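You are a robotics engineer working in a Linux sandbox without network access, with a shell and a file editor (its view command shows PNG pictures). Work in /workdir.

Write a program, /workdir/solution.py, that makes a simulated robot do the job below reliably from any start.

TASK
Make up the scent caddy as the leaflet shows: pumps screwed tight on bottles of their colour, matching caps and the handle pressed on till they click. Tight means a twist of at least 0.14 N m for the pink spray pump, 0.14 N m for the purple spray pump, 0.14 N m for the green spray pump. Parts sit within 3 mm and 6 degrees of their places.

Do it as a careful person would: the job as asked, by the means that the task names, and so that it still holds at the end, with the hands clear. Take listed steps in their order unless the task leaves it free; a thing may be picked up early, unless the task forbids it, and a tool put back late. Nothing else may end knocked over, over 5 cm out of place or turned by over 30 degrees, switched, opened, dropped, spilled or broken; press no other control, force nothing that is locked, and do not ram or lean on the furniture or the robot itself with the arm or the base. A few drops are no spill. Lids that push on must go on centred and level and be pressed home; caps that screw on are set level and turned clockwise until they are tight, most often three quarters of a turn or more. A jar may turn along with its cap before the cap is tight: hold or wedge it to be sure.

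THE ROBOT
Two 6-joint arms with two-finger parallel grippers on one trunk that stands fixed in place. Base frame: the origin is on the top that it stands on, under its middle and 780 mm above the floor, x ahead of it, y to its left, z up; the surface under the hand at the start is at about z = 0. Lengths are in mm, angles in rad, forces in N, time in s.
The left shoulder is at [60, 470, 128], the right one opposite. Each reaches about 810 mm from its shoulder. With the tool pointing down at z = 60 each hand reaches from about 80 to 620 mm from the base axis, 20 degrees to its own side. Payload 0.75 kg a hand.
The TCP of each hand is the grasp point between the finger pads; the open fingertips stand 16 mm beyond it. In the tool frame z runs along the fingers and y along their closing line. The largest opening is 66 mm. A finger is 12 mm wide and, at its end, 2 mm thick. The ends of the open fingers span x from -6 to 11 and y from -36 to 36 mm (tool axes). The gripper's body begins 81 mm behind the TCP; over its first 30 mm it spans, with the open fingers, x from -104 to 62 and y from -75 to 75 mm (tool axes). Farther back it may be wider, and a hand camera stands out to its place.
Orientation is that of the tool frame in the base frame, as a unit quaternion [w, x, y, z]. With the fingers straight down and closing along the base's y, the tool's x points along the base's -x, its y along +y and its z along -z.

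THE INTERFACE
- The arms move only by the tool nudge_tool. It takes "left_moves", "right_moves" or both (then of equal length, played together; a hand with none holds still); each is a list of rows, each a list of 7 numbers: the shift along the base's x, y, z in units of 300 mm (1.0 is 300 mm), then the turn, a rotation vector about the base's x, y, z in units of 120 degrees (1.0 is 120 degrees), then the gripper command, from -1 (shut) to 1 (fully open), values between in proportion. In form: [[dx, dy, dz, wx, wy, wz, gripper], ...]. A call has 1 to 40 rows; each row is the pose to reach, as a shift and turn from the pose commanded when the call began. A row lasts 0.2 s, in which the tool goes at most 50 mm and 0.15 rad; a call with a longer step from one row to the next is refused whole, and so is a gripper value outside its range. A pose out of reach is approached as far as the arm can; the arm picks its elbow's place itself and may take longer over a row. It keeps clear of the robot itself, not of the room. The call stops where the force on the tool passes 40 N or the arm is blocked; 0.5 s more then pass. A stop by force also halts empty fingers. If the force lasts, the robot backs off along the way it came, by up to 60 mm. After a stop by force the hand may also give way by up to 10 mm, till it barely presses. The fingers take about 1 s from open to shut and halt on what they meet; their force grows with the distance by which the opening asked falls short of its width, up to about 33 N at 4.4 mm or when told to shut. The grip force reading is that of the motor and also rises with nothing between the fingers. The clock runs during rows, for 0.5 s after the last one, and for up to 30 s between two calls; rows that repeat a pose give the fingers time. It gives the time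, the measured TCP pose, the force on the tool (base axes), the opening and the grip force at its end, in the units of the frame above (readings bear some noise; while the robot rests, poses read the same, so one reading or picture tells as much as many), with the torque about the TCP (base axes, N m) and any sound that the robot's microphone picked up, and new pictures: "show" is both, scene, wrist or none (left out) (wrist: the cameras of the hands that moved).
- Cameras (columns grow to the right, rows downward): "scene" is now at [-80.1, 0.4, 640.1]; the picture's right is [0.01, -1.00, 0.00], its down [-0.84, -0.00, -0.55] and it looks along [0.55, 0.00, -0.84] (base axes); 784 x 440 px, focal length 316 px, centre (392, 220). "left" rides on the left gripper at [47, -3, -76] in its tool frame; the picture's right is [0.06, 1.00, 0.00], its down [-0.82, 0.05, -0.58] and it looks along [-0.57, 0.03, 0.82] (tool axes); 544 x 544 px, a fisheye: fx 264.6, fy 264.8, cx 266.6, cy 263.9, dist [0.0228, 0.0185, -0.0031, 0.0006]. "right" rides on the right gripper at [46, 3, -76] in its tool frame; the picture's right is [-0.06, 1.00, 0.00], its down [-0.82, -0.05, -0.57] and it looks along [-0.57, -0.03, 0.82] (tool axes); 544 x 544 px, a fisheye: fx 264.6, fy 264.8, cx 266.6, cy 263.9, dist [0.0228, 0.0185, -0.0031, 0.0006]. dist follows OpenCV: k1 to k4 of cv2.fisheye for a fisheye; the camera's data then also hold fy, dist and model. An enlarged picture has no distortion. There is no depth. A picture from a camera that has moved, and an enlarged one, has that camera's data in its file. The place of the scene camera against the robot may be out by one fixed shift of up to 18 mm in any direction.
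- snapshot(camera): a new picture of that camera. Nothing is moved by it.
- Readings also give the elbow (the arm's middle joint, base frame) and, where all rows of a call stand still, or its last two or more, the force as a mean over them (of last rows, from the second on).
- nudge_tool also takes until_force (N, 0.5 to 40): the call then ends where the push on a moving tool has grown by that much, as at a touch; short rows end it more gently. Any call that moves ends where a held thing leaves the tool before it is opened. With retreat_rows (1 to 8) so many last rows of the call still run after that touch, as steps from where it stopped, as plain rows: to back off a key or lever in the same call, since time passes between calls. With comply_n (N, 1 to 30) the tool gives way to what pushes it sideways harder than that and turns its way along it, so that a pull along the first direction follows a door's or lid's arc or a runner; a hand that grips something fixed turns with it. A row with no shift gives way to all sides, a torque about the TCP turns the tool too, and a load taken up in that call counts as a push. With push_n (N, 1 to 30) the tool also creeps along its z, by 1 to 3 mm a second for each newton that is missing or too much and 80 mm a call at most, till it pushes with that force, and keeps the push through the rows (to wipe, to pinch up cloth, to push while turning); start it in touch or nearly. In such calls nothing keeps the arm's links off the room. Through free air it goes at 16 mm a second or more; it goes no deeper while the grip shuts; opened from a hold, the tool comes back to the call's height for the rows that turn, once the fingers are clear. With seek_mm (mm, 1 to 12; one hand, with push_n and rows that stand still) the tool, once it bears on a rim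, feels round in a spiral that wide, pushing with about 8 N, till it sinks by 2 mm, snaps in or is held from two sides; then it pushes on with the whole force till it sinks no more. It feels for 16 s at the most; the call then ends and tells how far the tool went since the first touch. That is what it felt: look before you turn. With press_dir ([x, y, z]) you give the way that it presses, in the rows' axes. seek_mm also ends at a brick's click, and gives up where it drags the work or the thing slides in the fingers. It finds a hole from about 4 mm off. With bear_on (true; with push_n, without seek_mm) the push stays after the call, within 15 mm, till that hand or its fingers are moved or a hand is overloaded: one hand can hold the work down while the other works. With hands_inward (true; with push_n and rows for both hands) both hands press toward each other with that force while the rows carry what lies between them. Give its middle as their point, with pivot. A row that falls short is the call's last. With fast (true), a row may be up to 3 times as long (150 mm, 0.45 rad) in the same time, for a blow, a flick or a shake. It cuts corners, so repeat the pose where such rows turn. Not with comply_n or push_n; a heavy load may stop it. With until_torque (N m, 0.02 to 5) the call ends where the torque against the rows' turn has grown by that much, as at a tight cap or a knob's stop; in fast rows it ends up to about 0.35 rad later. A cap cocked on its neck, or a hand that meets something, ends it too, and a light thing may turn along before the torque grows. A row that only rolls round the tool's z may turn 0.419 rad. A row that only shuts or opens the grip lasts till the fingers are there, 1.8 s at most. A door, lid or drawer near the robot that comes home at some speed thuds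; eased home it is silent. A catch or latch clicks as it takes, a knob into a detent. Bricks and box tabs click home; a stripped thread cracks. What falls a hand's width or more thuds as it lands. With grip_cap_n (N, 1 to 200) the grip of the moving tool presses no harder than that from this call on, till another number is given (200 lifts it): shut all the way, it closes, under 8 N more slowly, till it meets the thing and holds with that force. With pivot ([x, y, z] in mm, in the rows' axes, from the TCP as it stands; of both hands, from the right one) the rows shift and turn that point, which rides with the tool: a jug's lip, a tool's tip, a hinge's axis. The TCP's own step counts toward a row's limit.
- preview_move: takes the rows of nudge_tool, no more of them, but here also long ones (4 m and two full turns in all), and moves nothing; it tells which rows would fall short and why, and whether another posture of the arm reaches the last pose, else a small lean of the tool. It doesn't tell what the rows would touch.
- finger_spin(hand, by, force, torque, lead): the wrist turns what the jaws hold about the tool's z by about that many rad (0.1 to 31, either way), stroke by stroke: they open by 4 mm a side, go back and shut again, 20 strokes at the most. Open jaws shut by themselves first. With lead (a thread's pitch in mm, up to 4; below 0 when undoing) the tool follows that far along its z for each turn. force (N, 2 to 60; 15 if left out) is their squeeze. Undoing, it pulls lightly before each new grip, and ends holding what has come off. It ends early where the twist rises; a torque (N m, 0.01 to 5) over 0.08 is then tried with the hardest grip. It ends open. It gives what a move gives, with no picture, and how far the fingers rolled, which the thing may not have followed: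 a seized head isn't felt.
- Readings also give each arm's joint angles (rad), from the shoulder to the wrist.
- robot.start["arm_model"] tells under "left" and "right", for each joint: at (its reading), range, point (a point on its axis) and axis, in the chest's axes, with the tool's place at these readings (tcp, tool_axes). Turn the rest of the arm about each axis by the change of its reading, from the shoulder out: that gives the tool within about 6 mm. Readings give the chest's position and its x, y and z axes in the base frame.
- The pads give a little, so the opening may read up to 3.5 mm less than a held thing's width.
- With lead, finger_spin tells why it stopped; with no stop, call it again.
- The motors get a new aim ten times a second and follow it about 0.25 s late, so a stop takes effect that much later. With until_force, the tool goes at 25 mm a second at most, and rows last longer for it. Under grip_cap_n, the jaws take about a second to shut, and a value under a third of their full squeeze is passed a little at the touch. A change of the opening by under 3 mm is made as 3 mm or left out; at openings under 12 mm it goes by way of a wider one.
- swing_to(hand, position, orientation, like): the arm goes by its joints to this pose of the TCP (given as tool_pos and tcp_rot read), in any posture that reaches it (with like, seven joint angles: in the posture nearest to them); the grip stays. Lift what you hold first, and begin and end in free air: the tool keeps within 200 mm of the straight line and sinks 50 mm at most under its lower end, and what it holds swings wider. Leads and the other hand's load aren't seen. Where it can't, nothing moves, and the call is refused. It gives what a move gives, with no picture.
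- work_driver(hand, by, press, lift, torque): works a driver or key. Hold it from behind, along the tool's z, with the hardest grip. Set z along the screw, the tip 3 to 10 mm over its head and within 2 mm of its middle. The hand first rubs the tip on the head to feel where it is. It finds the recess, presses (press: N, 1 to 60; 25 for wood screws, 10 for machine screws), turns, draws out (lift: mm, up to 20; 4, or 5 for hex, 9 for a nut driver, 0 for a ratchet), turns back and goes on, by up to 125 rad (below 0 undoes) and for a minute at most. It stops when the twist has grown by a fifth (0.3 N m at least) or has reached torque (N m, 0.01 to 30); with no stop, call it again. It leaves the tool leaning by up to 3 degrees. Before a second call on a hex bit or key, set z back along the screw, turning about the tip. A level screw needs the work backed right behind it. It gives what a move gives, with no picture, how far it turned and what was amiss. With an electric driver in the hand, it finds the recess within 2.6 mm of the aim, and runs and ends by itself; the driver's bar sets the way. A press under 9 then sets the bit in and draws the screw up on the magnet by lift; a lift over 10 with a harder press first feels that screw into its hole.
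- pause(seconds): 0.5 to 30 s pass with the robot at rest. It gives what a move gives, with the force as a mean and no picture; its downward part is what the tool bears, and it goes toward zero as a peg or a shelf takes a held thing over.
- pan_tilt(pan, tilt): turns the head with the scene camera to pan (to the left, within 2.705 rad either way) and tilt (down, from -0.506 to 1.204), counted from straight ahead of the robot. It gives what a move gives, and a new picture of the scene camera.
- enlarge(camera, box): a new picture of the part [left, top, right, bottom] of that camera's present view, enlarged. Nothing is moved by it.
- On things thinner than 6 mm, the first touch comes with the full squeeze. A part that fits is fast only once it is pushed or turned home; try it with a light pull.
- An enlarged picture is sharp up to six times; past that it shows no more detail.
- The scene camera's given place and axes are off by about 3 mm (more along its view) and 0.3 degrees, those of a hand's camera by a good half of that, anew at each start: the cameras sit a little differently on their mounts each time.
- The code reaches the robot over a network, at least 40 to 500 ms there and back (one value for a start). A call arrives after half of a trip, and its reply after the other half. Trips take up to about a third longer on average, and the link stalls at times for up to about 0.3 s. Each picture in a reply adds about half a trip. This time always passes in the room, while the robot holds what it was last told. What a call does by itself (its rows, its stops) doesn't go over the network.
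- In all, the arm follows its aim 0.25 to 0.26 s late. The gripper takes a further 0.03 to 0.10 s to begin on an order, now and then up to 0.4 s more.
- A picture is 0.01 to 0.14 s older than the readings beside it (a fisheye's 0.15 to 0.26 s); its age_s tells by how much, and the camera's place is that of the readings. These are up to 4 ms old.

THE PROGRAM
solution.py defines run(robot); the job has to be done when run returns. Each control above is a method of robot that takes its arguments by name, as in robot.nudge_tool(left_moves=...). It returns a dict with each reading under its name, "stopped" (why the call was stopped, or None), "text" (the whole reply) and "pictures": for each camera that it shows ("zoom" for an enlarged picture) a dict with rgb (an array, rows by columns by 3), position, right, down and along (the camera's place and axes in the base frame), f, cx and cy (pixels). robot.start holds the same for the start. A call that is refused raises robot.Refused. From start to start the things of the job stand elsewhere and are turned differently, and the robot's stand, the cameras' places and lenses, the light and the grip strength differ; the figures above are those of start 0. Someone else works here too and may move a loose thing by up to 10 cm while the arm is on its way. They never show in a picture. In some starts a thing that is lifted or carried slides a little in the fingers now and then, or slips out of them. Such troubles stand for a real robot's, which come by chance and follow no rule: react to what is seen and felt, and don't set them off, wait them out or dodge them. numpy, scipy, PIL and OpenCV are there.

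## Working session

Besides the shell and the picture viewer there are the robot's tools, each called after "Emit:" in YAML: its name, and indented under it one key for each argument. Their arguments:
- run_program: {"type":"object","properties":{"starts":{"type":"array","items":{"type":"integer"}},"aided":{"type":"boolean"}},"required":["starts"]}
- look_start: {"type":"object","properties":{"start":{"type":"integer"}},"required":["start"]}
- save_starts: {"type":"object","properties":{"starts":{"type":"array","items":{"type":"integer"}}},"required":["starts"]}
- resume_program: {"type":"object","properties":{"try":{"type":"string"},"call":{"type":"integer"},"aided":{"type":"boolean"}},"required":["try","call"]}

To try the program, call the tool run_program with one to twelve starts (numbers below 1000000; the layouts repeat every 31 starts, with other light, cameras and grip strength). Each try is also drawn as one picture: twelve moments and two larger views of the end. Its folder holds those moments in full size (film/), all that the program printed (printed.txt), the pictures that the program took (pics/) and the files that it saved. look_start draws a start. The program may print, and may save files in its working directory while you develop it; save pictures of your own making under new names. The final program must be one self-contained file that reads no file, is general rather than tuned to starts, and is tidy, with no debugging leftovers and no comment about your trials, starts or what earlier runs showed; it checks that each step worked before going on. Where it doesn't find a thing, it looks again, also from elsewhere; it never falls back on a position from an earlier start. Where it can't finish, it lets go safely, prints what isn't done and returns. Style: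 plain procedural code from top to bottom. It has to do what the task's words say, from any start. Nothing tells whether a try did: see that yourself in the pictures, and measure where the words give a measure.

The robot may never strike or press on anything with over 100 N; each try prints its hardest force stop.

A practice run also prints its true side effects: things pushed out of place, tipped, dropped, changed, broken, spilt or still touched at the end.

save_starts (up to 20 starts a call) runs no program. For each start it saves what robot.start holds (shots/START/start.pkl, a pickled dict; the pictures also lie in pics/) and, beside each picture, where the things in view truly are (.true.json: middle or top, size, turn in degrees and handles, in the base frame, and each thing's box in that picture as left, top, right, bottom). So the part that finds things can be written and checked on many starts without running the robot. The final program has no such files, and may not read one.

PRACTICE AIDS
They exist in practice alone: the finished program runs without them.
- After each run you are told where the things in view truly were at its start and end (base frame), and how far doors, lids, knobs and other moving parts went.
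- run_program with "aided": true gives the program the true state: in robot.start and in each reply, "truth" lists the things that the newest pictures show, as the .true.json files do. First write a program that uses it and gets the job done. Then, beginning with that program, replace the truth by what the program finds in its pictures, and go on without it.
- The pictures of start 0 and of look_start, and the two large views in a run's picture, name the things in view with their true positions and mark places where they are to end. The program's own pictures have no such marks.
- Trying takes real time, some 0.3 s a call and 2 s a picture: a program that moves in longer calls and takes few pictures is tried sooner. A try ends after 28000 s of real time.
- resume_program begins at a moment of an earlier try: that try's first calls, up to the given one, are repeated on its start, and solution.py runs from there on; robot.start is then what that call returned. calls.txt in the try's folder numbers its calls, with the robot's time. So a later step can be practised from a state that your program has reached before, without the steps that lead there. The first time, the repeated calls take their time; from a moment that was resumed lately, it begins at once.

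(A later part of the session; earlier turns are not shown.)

```bash
cd /workdir && cat dev/parts/20_vision.py dev/parts/30_arms.py
```

```text
# ---------------------------------------------------------------- pictures

def camera_pose(picture):
    axes = np.array([picture["right"], picture["down"], picture["along"]], float).T
    return pose(picture["position"], Rotation.from_matrix(axes).as_matrix())


def project(picture, points):
    """Array coordinates of points that are given in the camera's axes."""
    centre = np.array([picture["cx"], picture["cy"]]) - 0.5
    focal = np.array([picture["f"], picture.get("fy", picture["f"])])
    if "dist" not in picture:
        return centre + focal * points[..., :2] / np.maximum(points[..., 2:], 1e-3)
    r = np.maximum(np.hypot(points[..., 0], points[..., 1]), 1e-9)
    a = np.arctan2(r, points[..., 2])
    bent = a * np.polyval([*picture["dist"][::-1], 1], np.minimum(a, 1.5) ** 2)
    return centre + focal * points[..., :2] * (bent / r)[..., None]


def sight_lines(picture, pixels):
    """Unit vectors in the camera's axes through the given array coordinates."""
    centre = np.array([picture["cx"], picture["cy"]]) - 0.5
    flat = (np.asarray(pixels, float) - centre) / [picture["f"], picture.get("fy", picture["f"])]
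    if "dist" not in picture:
        return unit(np.concatenate([flat, np.ones_like(flat[..., :1])], -1))
    bent = a = np.linalg.norm(flat, axis=-1, keepdims=True)
    for _ in range(6):
        a = bent / np.polyval([*picture["dist"][::-1], 1], a ** 2)
    return np.concatenate([unit(flat) * np.sin(a), np.cos(a)], -1)


def in_view(picture, pixels, margin=2):
    height, width = picture["rgb"].shape[:2]
    u, v = pixels[..., 0], pixels[..., 1]
    inside = (u > margin) & (v > margin) & (u < width - 1 - margin) & (v < height - 1 - margin)
    if "dist" in picture:
        inside &= np.hypot(u - picture["cx"], v - picture["cy"]) < 1.06 * picture["f"]
        inside &= v < picture["cy"] + 0.72 * picture["f"]
    return inside


def sample(image, pixels):
    grid = np.ascontiguousarray(pixels.reshape(len(pixels), -1, 2), np.float32)
    values = cv2.remap(image, grid, None, cv2.INTER_LINEAR, borderMode=cv2.BORDER_REPLICATE)
    return values.reshape(pixels.shape[:-1] + image.shape[2:])


def ramp(values, zero, one):
    return np.clip((values - zero) / (one - zero), 0, 1)


def prepare(picture):
    """Adds hue, saturation and brightness, with the light evened out on the board's wood."""
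    rgb = cv2.GaussianBlur(np.asarray(picture["rgb"], np.float32), (0, 0), 0.7)
    hue, sat, val = cv2.split(cv2.cvtColor(rgb, cv2.COLOR_RGB2HSV))
    wood = (abs(hue - 34) < 14) & (sat > 0.25) & (sat < 0.75) & (val > 70)
    if wood.mean() > 0.01:
        rgb = rgb * (WOOD / np.median(rgb[wood], axis=0)).astype(np.float32)
    picture.update(even=rgb, hsv=cv2.split(cv2.cvtColor(rgb, cv2.COLOR_RGB2HSV)), maps={})
    return picture


def likeness(picture, kind):
    """How much each pixel looks like a piece of this kind."""
    if kind not in picture["maps"]:
        hue, sat, val = picture["hsv"]
        if kind in HUES:
            middle, width = HUES[kind]
            off = abs((hue - middle + 180) % 360 - 180)
            like = ramp(off, width + 7, width - 7) * ramp(sat * val / (val + 10), 0.12, 0.26) * ramp(val, 12, 28)
            vivid = like * sat * val
            like = np.minimum(like, ramp(vivid / (cv2.dilate(vivid, np.ones((7, 7))) + 1), 0.2, 0.6))
        elif kind == "wood":
            like = ramp(abs(hue - 33), 16, 8) * ramp(sat, 0.2, 0.35) * ramp(val, 70, 110)
        elif kind == "brown":
            like = ramp(abs(hue - 18), 13, 8) * ramp(sat, 0.25, 0.4) * ramp(val, 25, 45)
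        elif kind in ("white", "label", "tube"):
            like = ramp(sat, 0.42, 0.16) * ramp(val, 60, 100)
        elif kind == "grey":
            like = ramp(sat, 0.45, 0.25) * ramp(val, 190, 140)
        else:
            like = -2.5 * np.log(val + 20)
        picture["maps"][kind] = like.astype(np.float32)
    return picture["maps"][kind]


# ---------------------------------------------------------------- fitting shapes to pictures

def first_hits(eye, rays, placed):
    """For each ray from the eye the index of the first piece that it meets, or -1."""
    nearest, which = np.full(len(rays), np.inf), np.full(len(rays), -1)
    for i, (piece, T) in enumerate(placed):
        to_centre = apply(T, piece["centre"]) - eye
        along = rays @ to_centre
        near = np.flatnonzero(to_centre @ to_centre - np.maximum(along, 0) ** 2 < piece["radius"] ** 2)
        if not len(near) or to_centre @ to_centre < 20 ** 2:
            continue
        faces = piece["faces"]
        height = faces[:, :3] @ apply(inv(T), eye) + faces[:, 3]
        slope = rays[near] @ T[:3, :3] @ faces[:, :3].T
        t = -height / np.where(abs(slope) < 1e-9, 1e-9, slope)
        enter = np.where(slope < 0, t, -np.inf).max(1)
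        leave = np.where(slope >= 0, t, np.inf).min(1)
        hit = (enter < leave) & (enter > 0) & (enter < nearest[near])
        nearest[near[hit]], which[near[hit]] = enter[hit], i
    return which


def chain(names, poses):
    """The product of poses, given by name or outright."""
    T = np.eye(4)
    for name in names:
        T = T @ (poses[name] if isinstance(name, str) else name)
    return T


def outline(picture, camera, bodies, poses, spacing):
    """Visible outline points of the bodies, each with its place in the picture and its normal."""
    eye, placed, owner, found = camera[:3, 3], [], [], []
    for b, (pieces, names) in enumerate(bodies.values()):
        T = chain(names, poses)
        local = apply(inv(T), eye)
        for piece in pieces:
            placed.append((piece, T))
            owner.append(b)
            e = piece["edges"]
            e = e[(e[:, 6:9] @ local + e[:, 9] > 0) != (e[:, 10:13] @ local + e[:, 13] > 0)]
            if piece["kind"] == "hand" or not len(e):
                continue
            length = np.linalg.norm(unit(e[:, :3] - local) - unit(e[:, 3:6] - local), axis=1) * picture["f"]
            ends = np.cumsum(length)
            step = max(spacing * (2.5 if piece["kind"] == "wood" else 1), ends[-1] / 400)
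            marks = np.arange(step / 2, ends[-1], step)
            k = np.searchsorted(ends, marks)
            e, share = e[k], ((ends[k] - marks) / length[k])[:, None]
            points = e[:, :3] * share + e[:, 3:6] * (1 - share)
            out = unit(np.cross(e[:, 3:6] - e[:, :3], points - local))
            out *= np.sign(np.sum(out * (points - piece["centre"]), 1, keepdims=True))
            found.append(np.c_[points, apply(T, points), out @ T[:3, :3].T,
                               unit(e[:, 3:6] - e[:, :3]) @ T[:3, :3].T, np.full(len(e), len(placed) - 1)])
    found = np.vstack(found)
    found = found[in_view(picture, project(picture, apply(inv(camera), found[:, 3:6])))]
    rays, out, index = unit(found[:, 3:6] - eye), found[:, 6:9] / picture["f"], found[:, 12].astype(int)
    kinds = np.array([piece["kind"] for piece, _ in placed] + [""])
    hits = first_hits(eye, unit(np.vstack([rays - out, rays + out, rays + 4 * out, rays - 4 * out])), placed)
    inner, outer, beyond, within = hits.reshape(4, -1)
    kind = kinds[index]
    keep = (inner == index) & (kinds[outer] != kind) & (kinds[beyond] != kind)
    keep &= (kinds[outer] != "hand") & (kinds[beyond] != "hand") & (kinds[within] != "hand")
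    keep &= (kind != "wood") | (outer < 0)
    keep &= (kind != "pocket") | (kinds[outer] == "white")
    keep &= (kind != "white") | (kinds[outer] != "pocket")
    found, index = found[keep], index[keep]
    seen = apply(inv(camera), found[:, 3:6])
    pixels = project(picture, seen)
    tangent = unit(project(picture, seen + 0.05 * found[:, 9:12] @ camera[:3, :3]) - pixels)
    normal = tangent[:, ::-1] * [1, -1]
    outward = project(picture, seen + 0.05 * found[:, 6:9] @ camera[:3, :3]) - pixels
    normal *= np.sign(np.sum(normal * outward, 1, keepdims=True))
    return {"local": found[:, :3], "pixels": pixels, "normal": normal, "kind": kinds[index],
            "body": np.array(owner)[index]}


def find_edges(picture, marks, reach):
    """How far out along each normal the piece's colour ends, and how clear that is."""
    step = max(0.5, reach / 24)
    span = max(3, int(round(2 / step)))
    count = int(reach / step) + span + 1
    offsets = np.arange(-count, count + 1) * step
    lines = marks["pixels"][:, None] + marks["normal"][:, None] * offsets[:, None]
    like = np.zeros(lines.shape[:2], np.float32)
    for kind in set(marks["kind"]):
        like[marks["kind"] == kind] = sample(likeness(picture, kind), lines[marks["kind"] == kind])
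    kernel = np.r_[np.ones(span), 0, -np.ones(span)][None] / span
    drop = np.minimum(cv2.filter2D(like, -1, kernel, borderType=cv2.BORDER_REPLICATE), 1)
    colours = sample(picture["even"], lines)
    if reach <= 6:
        contrast = np.linalg.norm(cv2.filter2D(np.log(colours + 20), -1, kernel, borderType=cv2.BORDER_REPLICATE), axis=2)
        drop = np.maximum(drop, np.minimum(contrast, 0.35) * (drop > -0.2))
    drop *= in_view(picture, lines, 1) * (abs(offsets) <= reach)
    best = np.argmax(drop * (1 - 0.4 * abs(offsets) / reach), 1)
    rows = np.arange(len(best))
    offset, clear = offsets[best], ramp(drop[rows, best], 0.15, 0.5)
    if reach <= 6:
        slope = np.sum(np.gradient(colours, axis=1) ** 2, -1)
        for _ in range(3):
            weight = slope ** 1.5 * np.exp(-((offsets - offset[:, None]) / 1.6) ** 2) + 1e-12
            offset = weight @ offsets / weight.sum(1)
    return offset, clear


def fit(views, bodies, poses, slack, reaches):
    """Moves the poses named in slack till the bodies' outlines lie on the views' edges.

    views: (picture, chain of its camera); bodies: (pieces, chain) by name; slack: for each pose that
    may move its six standard deviations, in mm and degrees. Gives the poses, their covariance and,
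    for each body, the number of outline points and the share of them that lie on an edge.
    """
    prior, poses, names = poses, dict(poses), list(slack)
    scale = np.concatenate([np.r_[slack[n][:3], np.radians(slack[n][3:])] for n in names])

    def misfit(trial, matches):
        rest = []
        for (picture, camera), marks in zip(views, matches):
            back = inv(chain(camera, trial))
            T = np.array([back @ chain(links, trial) for _, links in bodies.values()])[marks["body"]]
            seen = np.einsum("nij,nj->ni", T[:, :3, :3], marks["local"]) + T[:, :3, 3]
            rest.append(np.sum((project(picture, seen) - marks["pixels"]) * marks["normal"], 1) - marks["offset"])
        return np.concatenate(rest)

    def moved(step):
        return {**poses, **{n: stepped(poses[n], step[6 * i:6 * i + 6]) for i, n in enumerate(names)}}

    for reach in reaches:
        matches = []
        for picture, camera in views:
            marks = outline(picture, chain(camera, poses), bodies, poses, 5 if reach > 8 else 3)
            marks["offset"], marks["clear"] = np.zeros((2, len(marks["kind"])))
            if len(marks["kind"]):
                marks["offset"], marks["clear"] = find_edges(picture, marks, reach)
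            matches.append(marks)
        clear = np.concatenate([marks["clear"] for marks in matches])
        rest = misfit(poses, matches)
        slopes = np.array([misfit(moved(s * 1e-3), matches) - rest for s in np.diag(scale)]).T * 1e3
        drift = np.concatenate([gap(poses[n], prior[n]) for n in names]) / scale
        step = np.zeros(len(scale))
        for width in np.geomspace(reach, max(0.7, reach / 6), 8):
            weight = clear / (1 + ((rest + slopes @ step) / width) ** 2) ** 2 / max(1.5, reach / 2) ** 2
            weighted = slopes.T * weight
            step = -np.linalg.solve(weighted @ slopes + np.eye(len(scale)), weighted @ rest + drift)
        poses = moved(step * scale)
    good = (abs(rest + slopes @ step) < 1.5) & (clear > 0.3)
    body = np.concatenate([marks["body"] for marks in matches])
    points = np.bincount(body, minlength=len(bodies))
    spread = np.linalg.inv(weighted @ slopes + np.eye(len(scale))) * np.outer(scale, scale)
    share = np.bincount(body, good, len(bodies)) / np.maximum(points, 1)
    return {"poses": poses, "covariance": spread,
            "points": dict(zip(bodies, points)), "share": dict(zip(bodies, share))}


# ---------------------------------------------------------------- the arms

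def new_arm(start, name):
    model = start["arm_model"][name]
    chest = pose(start["chest position"], np.array(start["chest axes"]).T)
    arm = {"name": name, "at": np.array(model["at"])[JOINTS], "range": np.array(model["range"])[JOINTS],
           "points": apply(chest, np.array(model["point"])[JOINTS]),
           "axes": unit(np.array(model["axis"])[JOINTS] @ chest[:3, :3].T),
           "tcp": chest @ pose(model["tcp"], Rotation.from_matrix(np.array(model["tool_axes"]).T).as_matrix()),
           "errors": np.zeros(24), "doubt": np.eye(24), "rest": np.zeros(6), "grip": 1.0, "holds": None}
    take_readings(arm, start)
    arm["sent"] = forward(arm, arm["q"] + trailing(arm, arm["q"])[0])[0]
    arm["mount"] = inv(arm["read"]) @ camera_pose(start["pictures"][name])
    return arm


def take_readings(arm, reply):
    name = arm["name"]
    arm["read"] = pose(reply[name + "_tool_pos"], Rotation.from_quat(np.roll(reply[name + "_tcp_rot"], -1)).as_matrix())
    arm["q"] = np.array(reply[name + "_joint angles"])[JOINTS]
    arm["width"] = reply[name + "_width"]
    arm["force"] = np.array(reply[name + "_force"])
    arm["moment"] = np.array(reply[name + "_moment"])


def forward(arm, q):
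    """The tool's pose at these joint angles, and its Jacobian."""
    T, axes, points = np.eye(4), [], []
    for change, axis, point in zip(q - arm["at"], arm["axes"], arm["points"]):
        axes.append(T[:3, :3] @ axis)
        points.append(apply(T, point))
        T = T @ pose(point, spin(axis * change)) @ pose(-point)
    T = T @ arm["tcp"]
    return T, np.c_[np.cross(axes, T[:3, 3] - np.array(points)), axes].T


def stretch(arm, T):
    """How far from the shoulder the wrist is with the tool at T."""
    return np.linalg.norm(apply(T, -WRIST * Z) - arm["points"][1])


def inverse(arm, T):
    """Joint angles for the pose, with the elbow up and the wrist bent as at the start."""
    axes, (shoulder, elbow, wrist) = arm["axes"], arm["points"][[1, 2, 4]]
    aim, upper, fore = apply(T, -WRIST * Z) - shoulder, elbow - shoulder, wrist - elbow
    bend = (aim @ aim - upper @ upper - fore @ fore) / (2 * np.linalg.norm(upper) * np.linalg.norm(fore))
    d = np.zeros(6)
    d[0] = angle_about(axes[0], wrist - shoulder, aim)
    d[2] = np.arccos(np.clip(bend, -1, 1)) - angle_about(axes[2], upper, fore)
    d[1] = angle_about(axes[1], upper + spin(axes[2] * d[2]) @ fore, aim @ spin(axes[0] * d[0]))
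    R = (spin(axes[0] * d[0]) @ spin(axes[1] * d[1]) @ spin(axes[2] * d[2])).T @ T[:3, :3] @ arm["tcp"][:3, :3].T
    d[3] = angle_about(axes[3], axes[5], R @ axes[5])
    d[4] = angle_about(axes[4], axes[5], R @ axes[5] @ spin(axes[3] * d[3]))
    d[5] = angle_about(axes[5], axes[4], R @ axes[4] @ spin(axes[3] * d[3]) @ spin(axes[4] * d[4]))
    return (arm["at"] + d + np.pi) % (2 * np.pi) - np.pi


def reachable(arm, T):
    if stretch(arm, T) > STRETCH:
        return False
    q = inverse(arm, T)
    return np.all((q > arm["range"][:, 0] + 0.12) & (q < arm["range"][:, 1] - 0.12)) and q[4] > 0.3


def error_terms(arm, q):
    """How the 24 unknowns of an arm move its tool: joint zeros, sag, the stand, the camera's seat."""
    T, J = forward(arm, q)
    stand, seat = np.eye(6), np.kron(np.eye(2), T[:3, :3])
    stand[:3, 3:] = np.cross(np.eye(3), T[:3, 3] - arm["points"][1]).T
    return np.hstack([J * [0.01, 0.015, 0.015, 0.04, 0.04, 0.06], J * J[2] * 3e-5,
                      stand * [10, 10, 3, 0.004, 0.004, 0.008], seat * SEAT])


def correction(arm, q):
    return error_terms(arm, q)[:, :18] @ arm["errors"][:18] + arm["rest"]


def tool_pose(arm):
    """Where the tool truly is, as far as the pictures have shown."""
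    return stepped(arm["read"], correction(arm, arm["q"]))


def eye_seat(arm):
    """The hand camera's pose in the tool's axes."""
    return stepped(np.eye(4), arm["errors"][18:] * SEAT) @ arm["mount"]


def learn(arm, seen, covariance):
    """Takes a tool pose that was measured in a picture into the arm's error model."""
    camera = seen @ eye_seat(arm)
    A, P = error_terms(arm, arm["q"]), arm["doubt"]
    noise = covariance + np.diag([0.4] * 3 + [0.002] * 3) ** 2
    gain = P @ A.T @ np.linalg.inv(A @ P @ A.T + noise)
    arm["errors"] = arm["errors"] + gain @ (gap(camera @ inv(arm["mount"]), arm["read"]) - A @ arm["errors"])
    arm["doubt"] = P - gain @ A @ P + 1e-4 * np.eye(24)
    arm["rest"] = np.zeros(6)
    arm["rest"] = gap(camera @ inv(eye_seat(arm)), arm["read"]) - correction(arm, arm["q"])


def call(job, control, **arguments):
    reply = getattr(job["robot"], control)(**arguments)
    if "left_tool_pos" in reply:
        for arm in job["arms"].values():
            take_readings(arm, reply)
    job["clicks"] += any(sound in str(reply.get("heard")) for sound in ("snap", "click"))
    return reply


def trailing(arm, q):
    """How far the command has to lie above each joint's angle for its weight, and the play round that."""
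    reach = np.linalg.norm((apply(forward(arm, q)[0], -WRIST * Z) - arm["points"][1])[:2])
    return np.array([0, -37e-6 * reach, -0.013, 0, 0, 0]), np.array([5, 0.036 * reach, 8, 4, 5, 5]) * 1e-3


def relaxed(arm, margin):
    """The command nearest to the last one that lies within so many times the joints' play."""
    sag, play = trailing(arm, arm["q"])
    lag = np.clip(inverse(arm, arm["sent"]) - arm["q"] - sag, -margin * play, margin * play)
    return forward(arm, arm["q"] + sag + lag)[0]


def nudge(job, arm, commands, **options):
    """Sends the tool through these poses, a row each."""
    rows = [np.r_[step[:3] / 300, np.degrees(step[3:]) / 120, arm["grip"]].tolist()
            for step in (gap(T, arm["sent"]) for T in commands)]
    reply = call(job, "nudge_tool", **{arm["name"] + "_moves": rows}, **options)
    arm["sent"] = commands[-1]
    if "now the measured one" in reply["text"]:
        arm["sent"] = arm["read"]
    elif reply["stopped"]:
        arm["sent"] = relaxed(arm, 0)
    return reply


def glide(job, arm, command, count):
    """Moves the command itself evenly to this pose, and waits there."""
    step = gap(command, arm["sent"])
    return nudge(job, arm, [stepped(arm["sent"], step * min(row / count, 1)) for row in range(1, count + 4)])


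def follow(job, arm, path, pace=28.0):
    """Plays a path of true tool poses that begins where the tool is.

    The rows ease in and out, and each joint's command leads by its sag and its friction.
    """
    steps = np.array([gap(b, a) for a, b in zip(path, path[1:])])
    lengths = np.maximum(np.linalg.norm(steps[:, :3], axis=1) / pace, np.linalg.norm(steps[:, 3:], axis=1) / 0.1)
    ends = np.r_[0, np.cumsum(lengths + 1e-6)]
    count = int(ends[-1]) + 3
    speeds = np.minimum(np.minimum(np.arange(count) + 1, count - np.arange(count)), 3.0)
    joints = []
    for mark in np.r_[1e-9, np.cumsum(speeds) / speeds.sum() * ends[-1]]:
        i = min(np.searchsorted(ends, mark), len(steps)) - 1
        T = stepped(path[i], steps[i] * (mark - ends[i]) / (ends[i + 1] - ends[i]))
        joints.append(inverse(arm, stepped(T, -correction(arm, inverse(arm, T)))))
    lag, commands = inverse(arm, arm["sent"]) - joints[0], []
    sag, play = trailing(arm, joints[0])
    lead = np.clip(lag - sag, -play, play)
    excess = lag - sag - lead
    for last, q in zip(joints, joints[1:] + joints[-1:]):
        sag, play = trailing(arm, q)
        lead = np.clip(lead + np.clip(3 * (q - last), -0.015, 0.015), -play, play)
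        commands.append(forward(arm, q + sag + lead + excess)[0])
    return all(not nudge(job, arm, commands[first:first + 28])["stopped"]
               for first in range(0, len(commands), 28))


def move_to(job, arm, target, pace=10.0):
    return follow(job, arm, [tool_pose(arm), target], pace)
```

```bash
cd /workdir && cat dev/parts/40_motion.py dev/parts/50_looking.py dev/parts/55_finding.py
```

```text
# ---------------------------------------------------------------- moving without touching

def placed(pieces, T):
    """Pieces at a pose: their points, face normals, face offsets and bounds."""
    result = []
    for piece in pieces:
        points, normals = apply(T, piece["points"]), piece["faces"][:, :3] @ T[:3, :3].T
        result.append((points, normals, piece["faces"][:, 3] - normals @ T[:3, 3], points.min(0), points.max(0)))
    return result


def obstacles(job, *left_out):
    poses = {**job["poses"], "room": job["poses"]["board"]} if job["poses"] else {}
    return [piece for name, T in poses.items() if name not in left_out for piece in placed(shape(name), T)]


def clearance(moving, fixed, least=25.0):
    """The smallest gap between two lists of placed pieces, counted up to least."""
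    low, high = np.reshape([piece[3:] for piece in fixed], (-1, 2, 3)).transpose(1, 0, 2)
    for points, normals, offsets, a, b in moving:
        apart = np.maximum(low - b, a - high).max(1)
        for i in np.flatnonzero(apart < least):
            within = (points @ fixed[i][1].T + fixed[i][2]).max(1).min()
            around = (fixed[i][0] @ normals.T + offsets).max(1).min()
            least = min(least, max(apart[i], min(within, around)))
    return least


def load(arm, T):
    """The hand and what it holds, with the tool at T."""
    held = placed(shape(arm["holds"]), T @ arm["in_hand"]) if arm["holds"] else []
    return placed(hand_shape(round(arm["width"])), T) + held


def topped(arm, T, height):
    """T raised to the height, or as far as the arm reaches."""
    for rise in np.arange(height - T[2, 3], 0, -10):
        if reachable(arm, raised(T, rise)):
            return raised(T, rise)
    return T


def sweep(arm, A, B, count):
    """Poses from A to B along which all joints turn evenly."""
    return [forward(arm, q)[0] for q in np.linspace(inverse(arm, A), inverse(arm, B), count)]


def rise_by(job, arm, rise):
    here = tool_pose(arm)
    return move_to(job, arm, topped(arm, here, here[2, 3] + rise))


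def travel(job, arm, target):
    """Goes up, across at the lowest height that is clear, and down to the target."""
    here, fixed, routes = tool_pose(arm), obstacles(job), []
    for height in range(int(min(here[2, 3], target[2, 3])), 400, 20):
        across = sweep(arm, topped(arm, here, height), topped(arm, target, height), 25)
        routes.append((min(clearance(load(arm, T), fixed) for T in across), -height, across))
        if routes[-1][0] >= 25:
            break
    arm["sent"] = relaxed(arm, 1.5)
    return follow(job, arm, [here, *max(routes, key=lambda route: route[:2])[2], target])


def hand_axes(yaw, tilt):
    """Fingers down, closing along y at yaw 0; with a tilt above 0 the camera is on the lower side."""
    return turn(Z, yaw) @ turn(Y, -tilt) @ np.diag([-1.0, 1.0, -1.0])


def park(job, arm):
    """Takes the hand to its own side, out of the other arm's way and out of the head's view."""
    target = pose(arm["points"][1] * [1, 0.85, 0] + [170, 0, 320], hand_axes(0, 0))
    if np.linalg.norm(gap(target, tool_pose(arm))[:3]) > 40:
        travel(job, arm, target)


def set_jaws(job, arm, width, **options):
    """Opens or shuts the fingers to this width in mm."""
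    arm["grip"] = float(np.clip(width / OPENING * 2 - 1, -1, 1))
    for _ in range(4):
        before = arm["width"]
        nudge(job, arm, [arm["sent"]] * 4, **options)
        if abs(arm["width"] - width) < 2 or abs(arm["width"] - before) < 0.5:
            break


# ---------------------------------------------------------------- looking

def world(job):
    """All known bodies with their chains of poses, and these poses."""
    bodies = {name: (shape(name), [name]) for name in job["poses"]}
    poses = {**job["poses"], "head": job["head"], "slip": np.eye(4)}
    for side, arm in job["arms"].items():
        poses[side] = tool_pose(arm)
        bodies[side] = (hand_shape(round(arm["width"])), [side])
        if arm["holds"]:
            bodies[arm["holds"]] = (shape(arm["holds"]), [side, "slip", arm["in_hand"]])
    return bodies, poses


def close_up(job, point, width):
    """An enlarged picture of the scene camera, about this many mm wide at the point."""
    picture, seen = job["scene"], apply(inv(job["head"]), point)
    size = np.array(picture["rgb"].shape[1::-1])
    half = size / 2 * np.clip(width * picture["f"] / seen[2] / size[0], 1 / 6, 1)
    middle = np.clip(project(picture, seen), half, size - half)
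    reply = call(job, "enlarge", camera="scene", box=np.r_[middle - half, middle + half].round().tolist())
    return prepare(reply["pictures"]["zoom"])


def look(job, arm, loose=None, spot=None, reaches=(20, 12, 6, 3, 3)):
    """Measures the hand, what it holds and the loose things with the hand's camera.

    loose gives by name how far each may be off. With a spot, a close-up of it from the head is a
    second view. Tells whether all were seen.
    """
    side, loose = arm["name"], loose or {}
    arm["picture"] = prepare(call(job, "snapshot", camera=side)["pictures"][side])
    arm["read"] = camera_pose(arm["picture"]) @ inv(arm["mount"])
    bodies, poses = world(job)
    terms = error_terms(arm, arm["q"])
    doubt = np.sqrt(np.diag(terms @ arm["doubt"] @ terms.T))
    views = [(arm["picture"], [side, eye_seat(arm)])]
    slack = {side: np.r_[doubt[:3] + 1.5, np.degrees(doubt[3:]) + 0.4], **loose}
    watched = ["board", *loose]
    if arm["holds"]:
        slack["slip"] = SLIP
        watched.append(arm["holds"])
    if spot is not None:
        views.append((close_up(job, spot, 280), ["head"]))
        slack["head"] = [1, 1, 1, 0.05, 0.05, 0.05]
    fits = [fit(views, bodies, poses, slack, reaches)]
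    if min(fits[0]["share"][name] for name in watched) < 0.6:
        wider = {name: 3 * np.array(amounts) for name, amounts in slack.items()}
        fits.append(fit(views, bodies, poses, wider, (60, 40, 28, 20, 12, 6, 3, 3)))
    result = max(fits, key=lambda result: sum(result["share"][name] for name in watched) + 0.1 * (result is fits[0]))
    if min(result["share"][name] for name in watched) < 0.4:
        return False
    learn(arm, result["poses"][side], result["covariance"][:6, :6])
    job["poses"].update({name: result["poses"][name] for name in loose})
    if arm["holds"]:
        arm["in_hand"] = result["poses"]["slip"] @ arm["in_hand"]
    return True


# ---------------------------------------------------------------- finding things

def wooden_rectangle(picture, camera):
    """The pose at which the board's top best covers the wood in the picture."""
    grid = np.stack(np.meshgrid(np.arange(0, 800, 5), np.arange(-700, 700, 5), [TOP], indexing="ij"), -1)[:, :, 0]
    pixels = project(picture, apply(inv(camera), grid))
    wood = sample(likeness(picture, "wood"), pixels) * in_view(picture, pixels) - 0.4
    around, options = np.mgrid[-425:430:5, -425:430:5].transpose(1, 2, 0), []
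    for yaw in range(-90, 90, 3):
        inside = np.all(abs(around @ turn(Z, yaw)[:2, :2]) < BOARD / 2, -1)
        scores = cv2.filter2D(wood, -1, inside.astype(float), borderType=cv2.BORDER_CONSTANT)
        options.append((scores.max(), yaw, grid.reshape(-1, 3)[scores.argmax()].tolist()))
    _, yaw, middle = max(options)
    return pose(middle, turn(Z, yaw))


def find_board(job, pan, tilt):
    """Turns the head and measures its camera and the board against each other; tells whether that worked."""
    job["scene"] = prepare(call(job, "pan_tilt", pan=pan, tilt=tilt)["pictures"]["scene"])
    job["head"] = camera_pose(job["scene"])
    top, fits = wooden_rectangle(job["scene"], job["head"]), []
    bodies = {"board": (shape("board"), ["board"])}
    slack = {"head": [0.1, 0.1, 12, 0.4, 0.4, 0.1], "board": [15, 15, 0.01, 0.01, 0.01, 3]}
    for yaw in (0, 180):
        poses = {"head": job["head"], "board": top @ pose(rotation=turn(Z, yaw)) @ pose([-10, 0, -TOP])}
        fits.append(fit([(job["scene"], ["head"])], bodies, poses, slack, (12, 8, 5, 3, 3)))
    poses = max(fits, key=lambda result: result["share"]["board"])["poses"]
    views = [(close_up(job, apply(poses["board"], [10, y, 30]), 500), ["head"]) for y in (-200, 200)]
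    result = fit(views, bodies, poses, slack, (12, 6, 3, 3))
    if result["share"]["board"] < 0.55:
        return False
    shift = result["poses"]["board"] @ inv(job["poses"].get("board", np.eye(4)))
    job["poses"].update({name: shift @ T for name, T in job["poses"].items()}, board=result["poses"]["board"])
    job["head"] = result["poses"]["head"]
    return True


def stances(name):
    """The ways in which the thing rests on the board, or a pump in the rack; upright comes first."""
    leans = {"bottle": [(X, 90), (X, -90), (Y, 90), (Y, -90)], "handle": [(Y, 90)]}.get(kind_of(name), [(X, 90)])
    points = np.vstack([piece["points"] for piece in shape(name)])
    fallen = [pose(rotation=turn(axis, angle)) for axis, angle in leans]
    return [pose(Z * (RACK if kind_of(name) == "pump" else TOP)),
            *(raised(T, TOP - apply(T, points)[:, 2].min()) for T in fallen)]


def without_known(job, name, picture, camera):
    """The picture with the other coloured things that are known blanked out."""
    colour = shape(name)[0]["kind"]
    free = np.ones(picture["rgb"].shape[:2], np.uint8)
    for other, T in job["poses"].items():
        for piece in shape(other):
            if other != name and piece["kind"] in HUES:
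                corners = project(picture, apply(inv(camera) @ T, piece["points"]))
                cv2.fillConvexPoly(free, cv2.convexHull(corners.round().astype(np.int32)), 0)
    like = likeness(picture, colour) * cv2.erode(free, np.ones((3, 3)))
    return {**picture, "maps": {**picture["maps"], colour: like}}


def contrast(picture, camera, name, T, shifts):
    """For each shift of the thing and each point of its outline, how well its colour ends there."""
    marks = outline(picture, camera, {name: (shape(name), [T])}, {}, 4)
    pixels = project(picture, apply(inv(camera), apply(T, marks["local"])[:, None] + shifts))
    result = np.zeros(pixels.shape[:2])
    for kind in set(marks["kind"]):
        rows, like = marks["kind"] == kind, likeness(picture, kind)
        side = 2 * marks["normal"][rows, None]
        result[rows] = sample(like, pixels[rows] - side) - sample(like, pixels[rows] + side)
    return result.T


def candidates(job, name, picture, camera, stance):
    """Poses of the thing in this stance that suit the picture, the best first."""
    like, board = likeness(picture, shape(name)[0]["kind"]), job["poses"]["board"]
    anchor = apply(stance, ANCHOR[kind_of(name)])
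    grid = apply(board, np.stack(np.meshgrid(np.arange(-260, 200, 3), np.arange(-490, 490, 3), [anchor[2]]), -1))
    pixels = project(picture, apply(inv(camera), grid))
    spots = grid[(sample(like - cv2.blur(like, (81, 81)), pixels) > 0.35) & in_view(picture, pixels)]
    size = max(np.linalg.norm((apply(stance, piece["points"]) - anchor)[:, :2], axis=1).max() for piece in shape(name))
    yaws = np.linspace(0, 360, 1 if size < 14 else int(0.6 * size), endpoint=False)
    cells, found = np.round(spots[:, :2] / 120), []
    for cell in np.unique(cells, axis=0):
        group = spots[np.all(cells == cell, 1)]
        middle = group.mean(0)
        for yaw in yaws:
            T = pose(middle, board[:3, :3] @ turn(Z, yaw)) @ pose(-anchor) @ stance
            scores = np.sum(contrast(picture, camera, name, T, group - middle) - 0.25, 1)
            found.append((scores.max(), pose(group[scores.argmax()] - middle) @ T))
    best = []
    for score, T in sorted(found, key=lambda option: -option[0]):
        if score > 0 and len(best) < 3 and all(np.linalg.norm(gap(T, B) / [20, 20, 20, 0.5, 0.5, 0.5]) > 1 for B in best):
            best.append(T)
    return [grounded(job, name, T, camera) for T in best]


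def grounded(job, name, T, camera):
    """A pose at the board's height, slid down the line of sight to the table if it is beside the board."""
    middle = apply(T, shape(name)[0]["centre"])
    if np.all(abs(apply(inv(job["poses"]["board"]), middle)[:2] - [10, 0]) < BOARD / 2 + 2):
        return T
    ray = middle - camera[:3, 3]
    return pose(-ray * TOP / ray[2]) @ T


def cap_end(picture, camera, T):
    """A cap's pose or its reverse, and how surely its closed end shows: that is evenly lit."""
    reverse = T @ pose([0, 0, CAP], turn(X, 180))
    open_in_view, closed_in_view = (T, reverse) if apply(inv(T), camera[:3, 3])[2] < CAP / 2 else (reverse, T)
    disc = project(picture, apply(inv(camera) @ open_in_view, lathe([(3, 0), (5, 0), (7, 0)])))
    even = ramp(np.std(np.log(sample(picture["even"], disc).sum(1) + 30)), 0.04, 0.01)
    return closed_in_view if even > 0.3 else open_in_view, even


def confirm(job, name, options, view=None):
    """Fits each pose to the view, or to a close-up of it, and keeps the best if it is good enough."""
    best, views = (0, None), []
    for T in options:
        middle = apply(T, Z * GRIP / 2 if name == "handle" else shape(name)[0]["centre"])
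        if not views or np.linalg.norm(middle - views[-1][0]) > 40:
            picture, camera = view or (close_up(job, middle, 450 if name == "handle" else 280), job["head"])
            views.append((middle, without_known(job, name, picture, camera), camera))
        _, picture, camera = views[-1]
        bodies, poses = world(job)
        bodies[name], poses[name] = (shape(name), [name]), T
        result = fit([(picture, [camera])], bodies, poses, {name: [5, 5, 0.3, 0.3, 0.3, 10]}, (16, 10, 6, 3, 3))
        T, share = result["poses"][name], result["share"][name]
        clear = contrast(picture, camera, name, T, np.zeros((1, 3)))[0]
        T, even = cap_end(picture, camera, T) if kind_of(name) == "cap" else (T, 0)
        score = np.sum(clear + share + even - 0.8)
        globals().get("log", print)("   try", name, T[:3, 3], f"lean {lean(T):.0f} n {len(clear)} share {share:.2f} clear {clear.mean():.2f} even {even:.2f} score {score:.0f}")
        if len(clear) > 20 and share > 0.5 and clear.mean() > 0.25 and score > best[0]:
            best = (score, T)
    if best[1] is not None:
        job["poses"][name] = best[1]
    return best[1] is not None


def search(job, name, picture, camera, close):
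    """Looks for the thing all over one picture: upright first, then fallen."""
    blanked, ways = without_known(job, name, picture, camera), stances(name)
    for group in [ways] if kind_of(name) == "cap" else [ways[:1], ways[1:]]:
        options = [T for stance in group for T in candidates(job, name, blanked, camera, stance)]
        if confirm(job, name, options, (picture, camera) if close else None):
            return True
    return False


def survey(job):
    """Parks the hands, checks the board and the loose parts from the head, and finds what has moved."""
    poses, view = job["poses"], None
    for arm in job["arms"].values():
        park(job, arm)
    if poses:
        view = close_up(job, apply(poses["board"], 40 * Z), 1100)
        result = fit([(view, ["head"])], *world(job), {"head": [2, 2, 0.3, 0.02, 0.02, 0.1]}, (6, 3, 3))
        job["head"] = result["poses"]["head"]
    if not poses or result["share"]["board"] < 0.55:
        if not any(find_board(job, pan, tilt) for pan, tilt in ((0, 0.95), (0, 0.8), (0.3, 0.95), (-0.3, 0.95))):
            raise RuntimeError("the board with the holder was not found")
        view = close_up(job, apply(poses["board"], 40 * Z), 1100)
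    for name in [name for name in PARTS if name not in job["fitted"]]:
        known = [poses.pop(name)] if name in poses else []
        if known and contrast(view, job["head"], name, known[0], np.zeros((1, 3))).mean() > 0.45:
            poses[name] = known[0]
        elif not confirm(job, name, known):
            search(job, name, view, job["head"], False)


def search_by_hand(job, arm, name):
    """Looks for the thing in the last picture of this hand's camera."""
    job["poses"].pop(name, None)
    return search(job, name, arm["picture"], tool_pose(arm) @ eye_seat(arm), True)


def look_around(job, name):
    """Looks for the thing with each hand's camera from a few places over the board."""
    for arm in job["arms"].values():
        side = np.sign(arm["points"][1][1])
        for x, y, yaw in ((-110, 330, 0), (-110, 90, 0), (40, 330, 70), (0, 170, 70)):
            target = job["poses"]["board"] @ pose([x, side * y, 215], hand_axes(-side * yaw, 0))
            if reachable(arm, target) and travel(job, arm, target) and look(job, arm) and search_by_hand(job, arm, name):
                return
        park(job, arm)
    raise RuntimeError(f"the {name} was not found")
```

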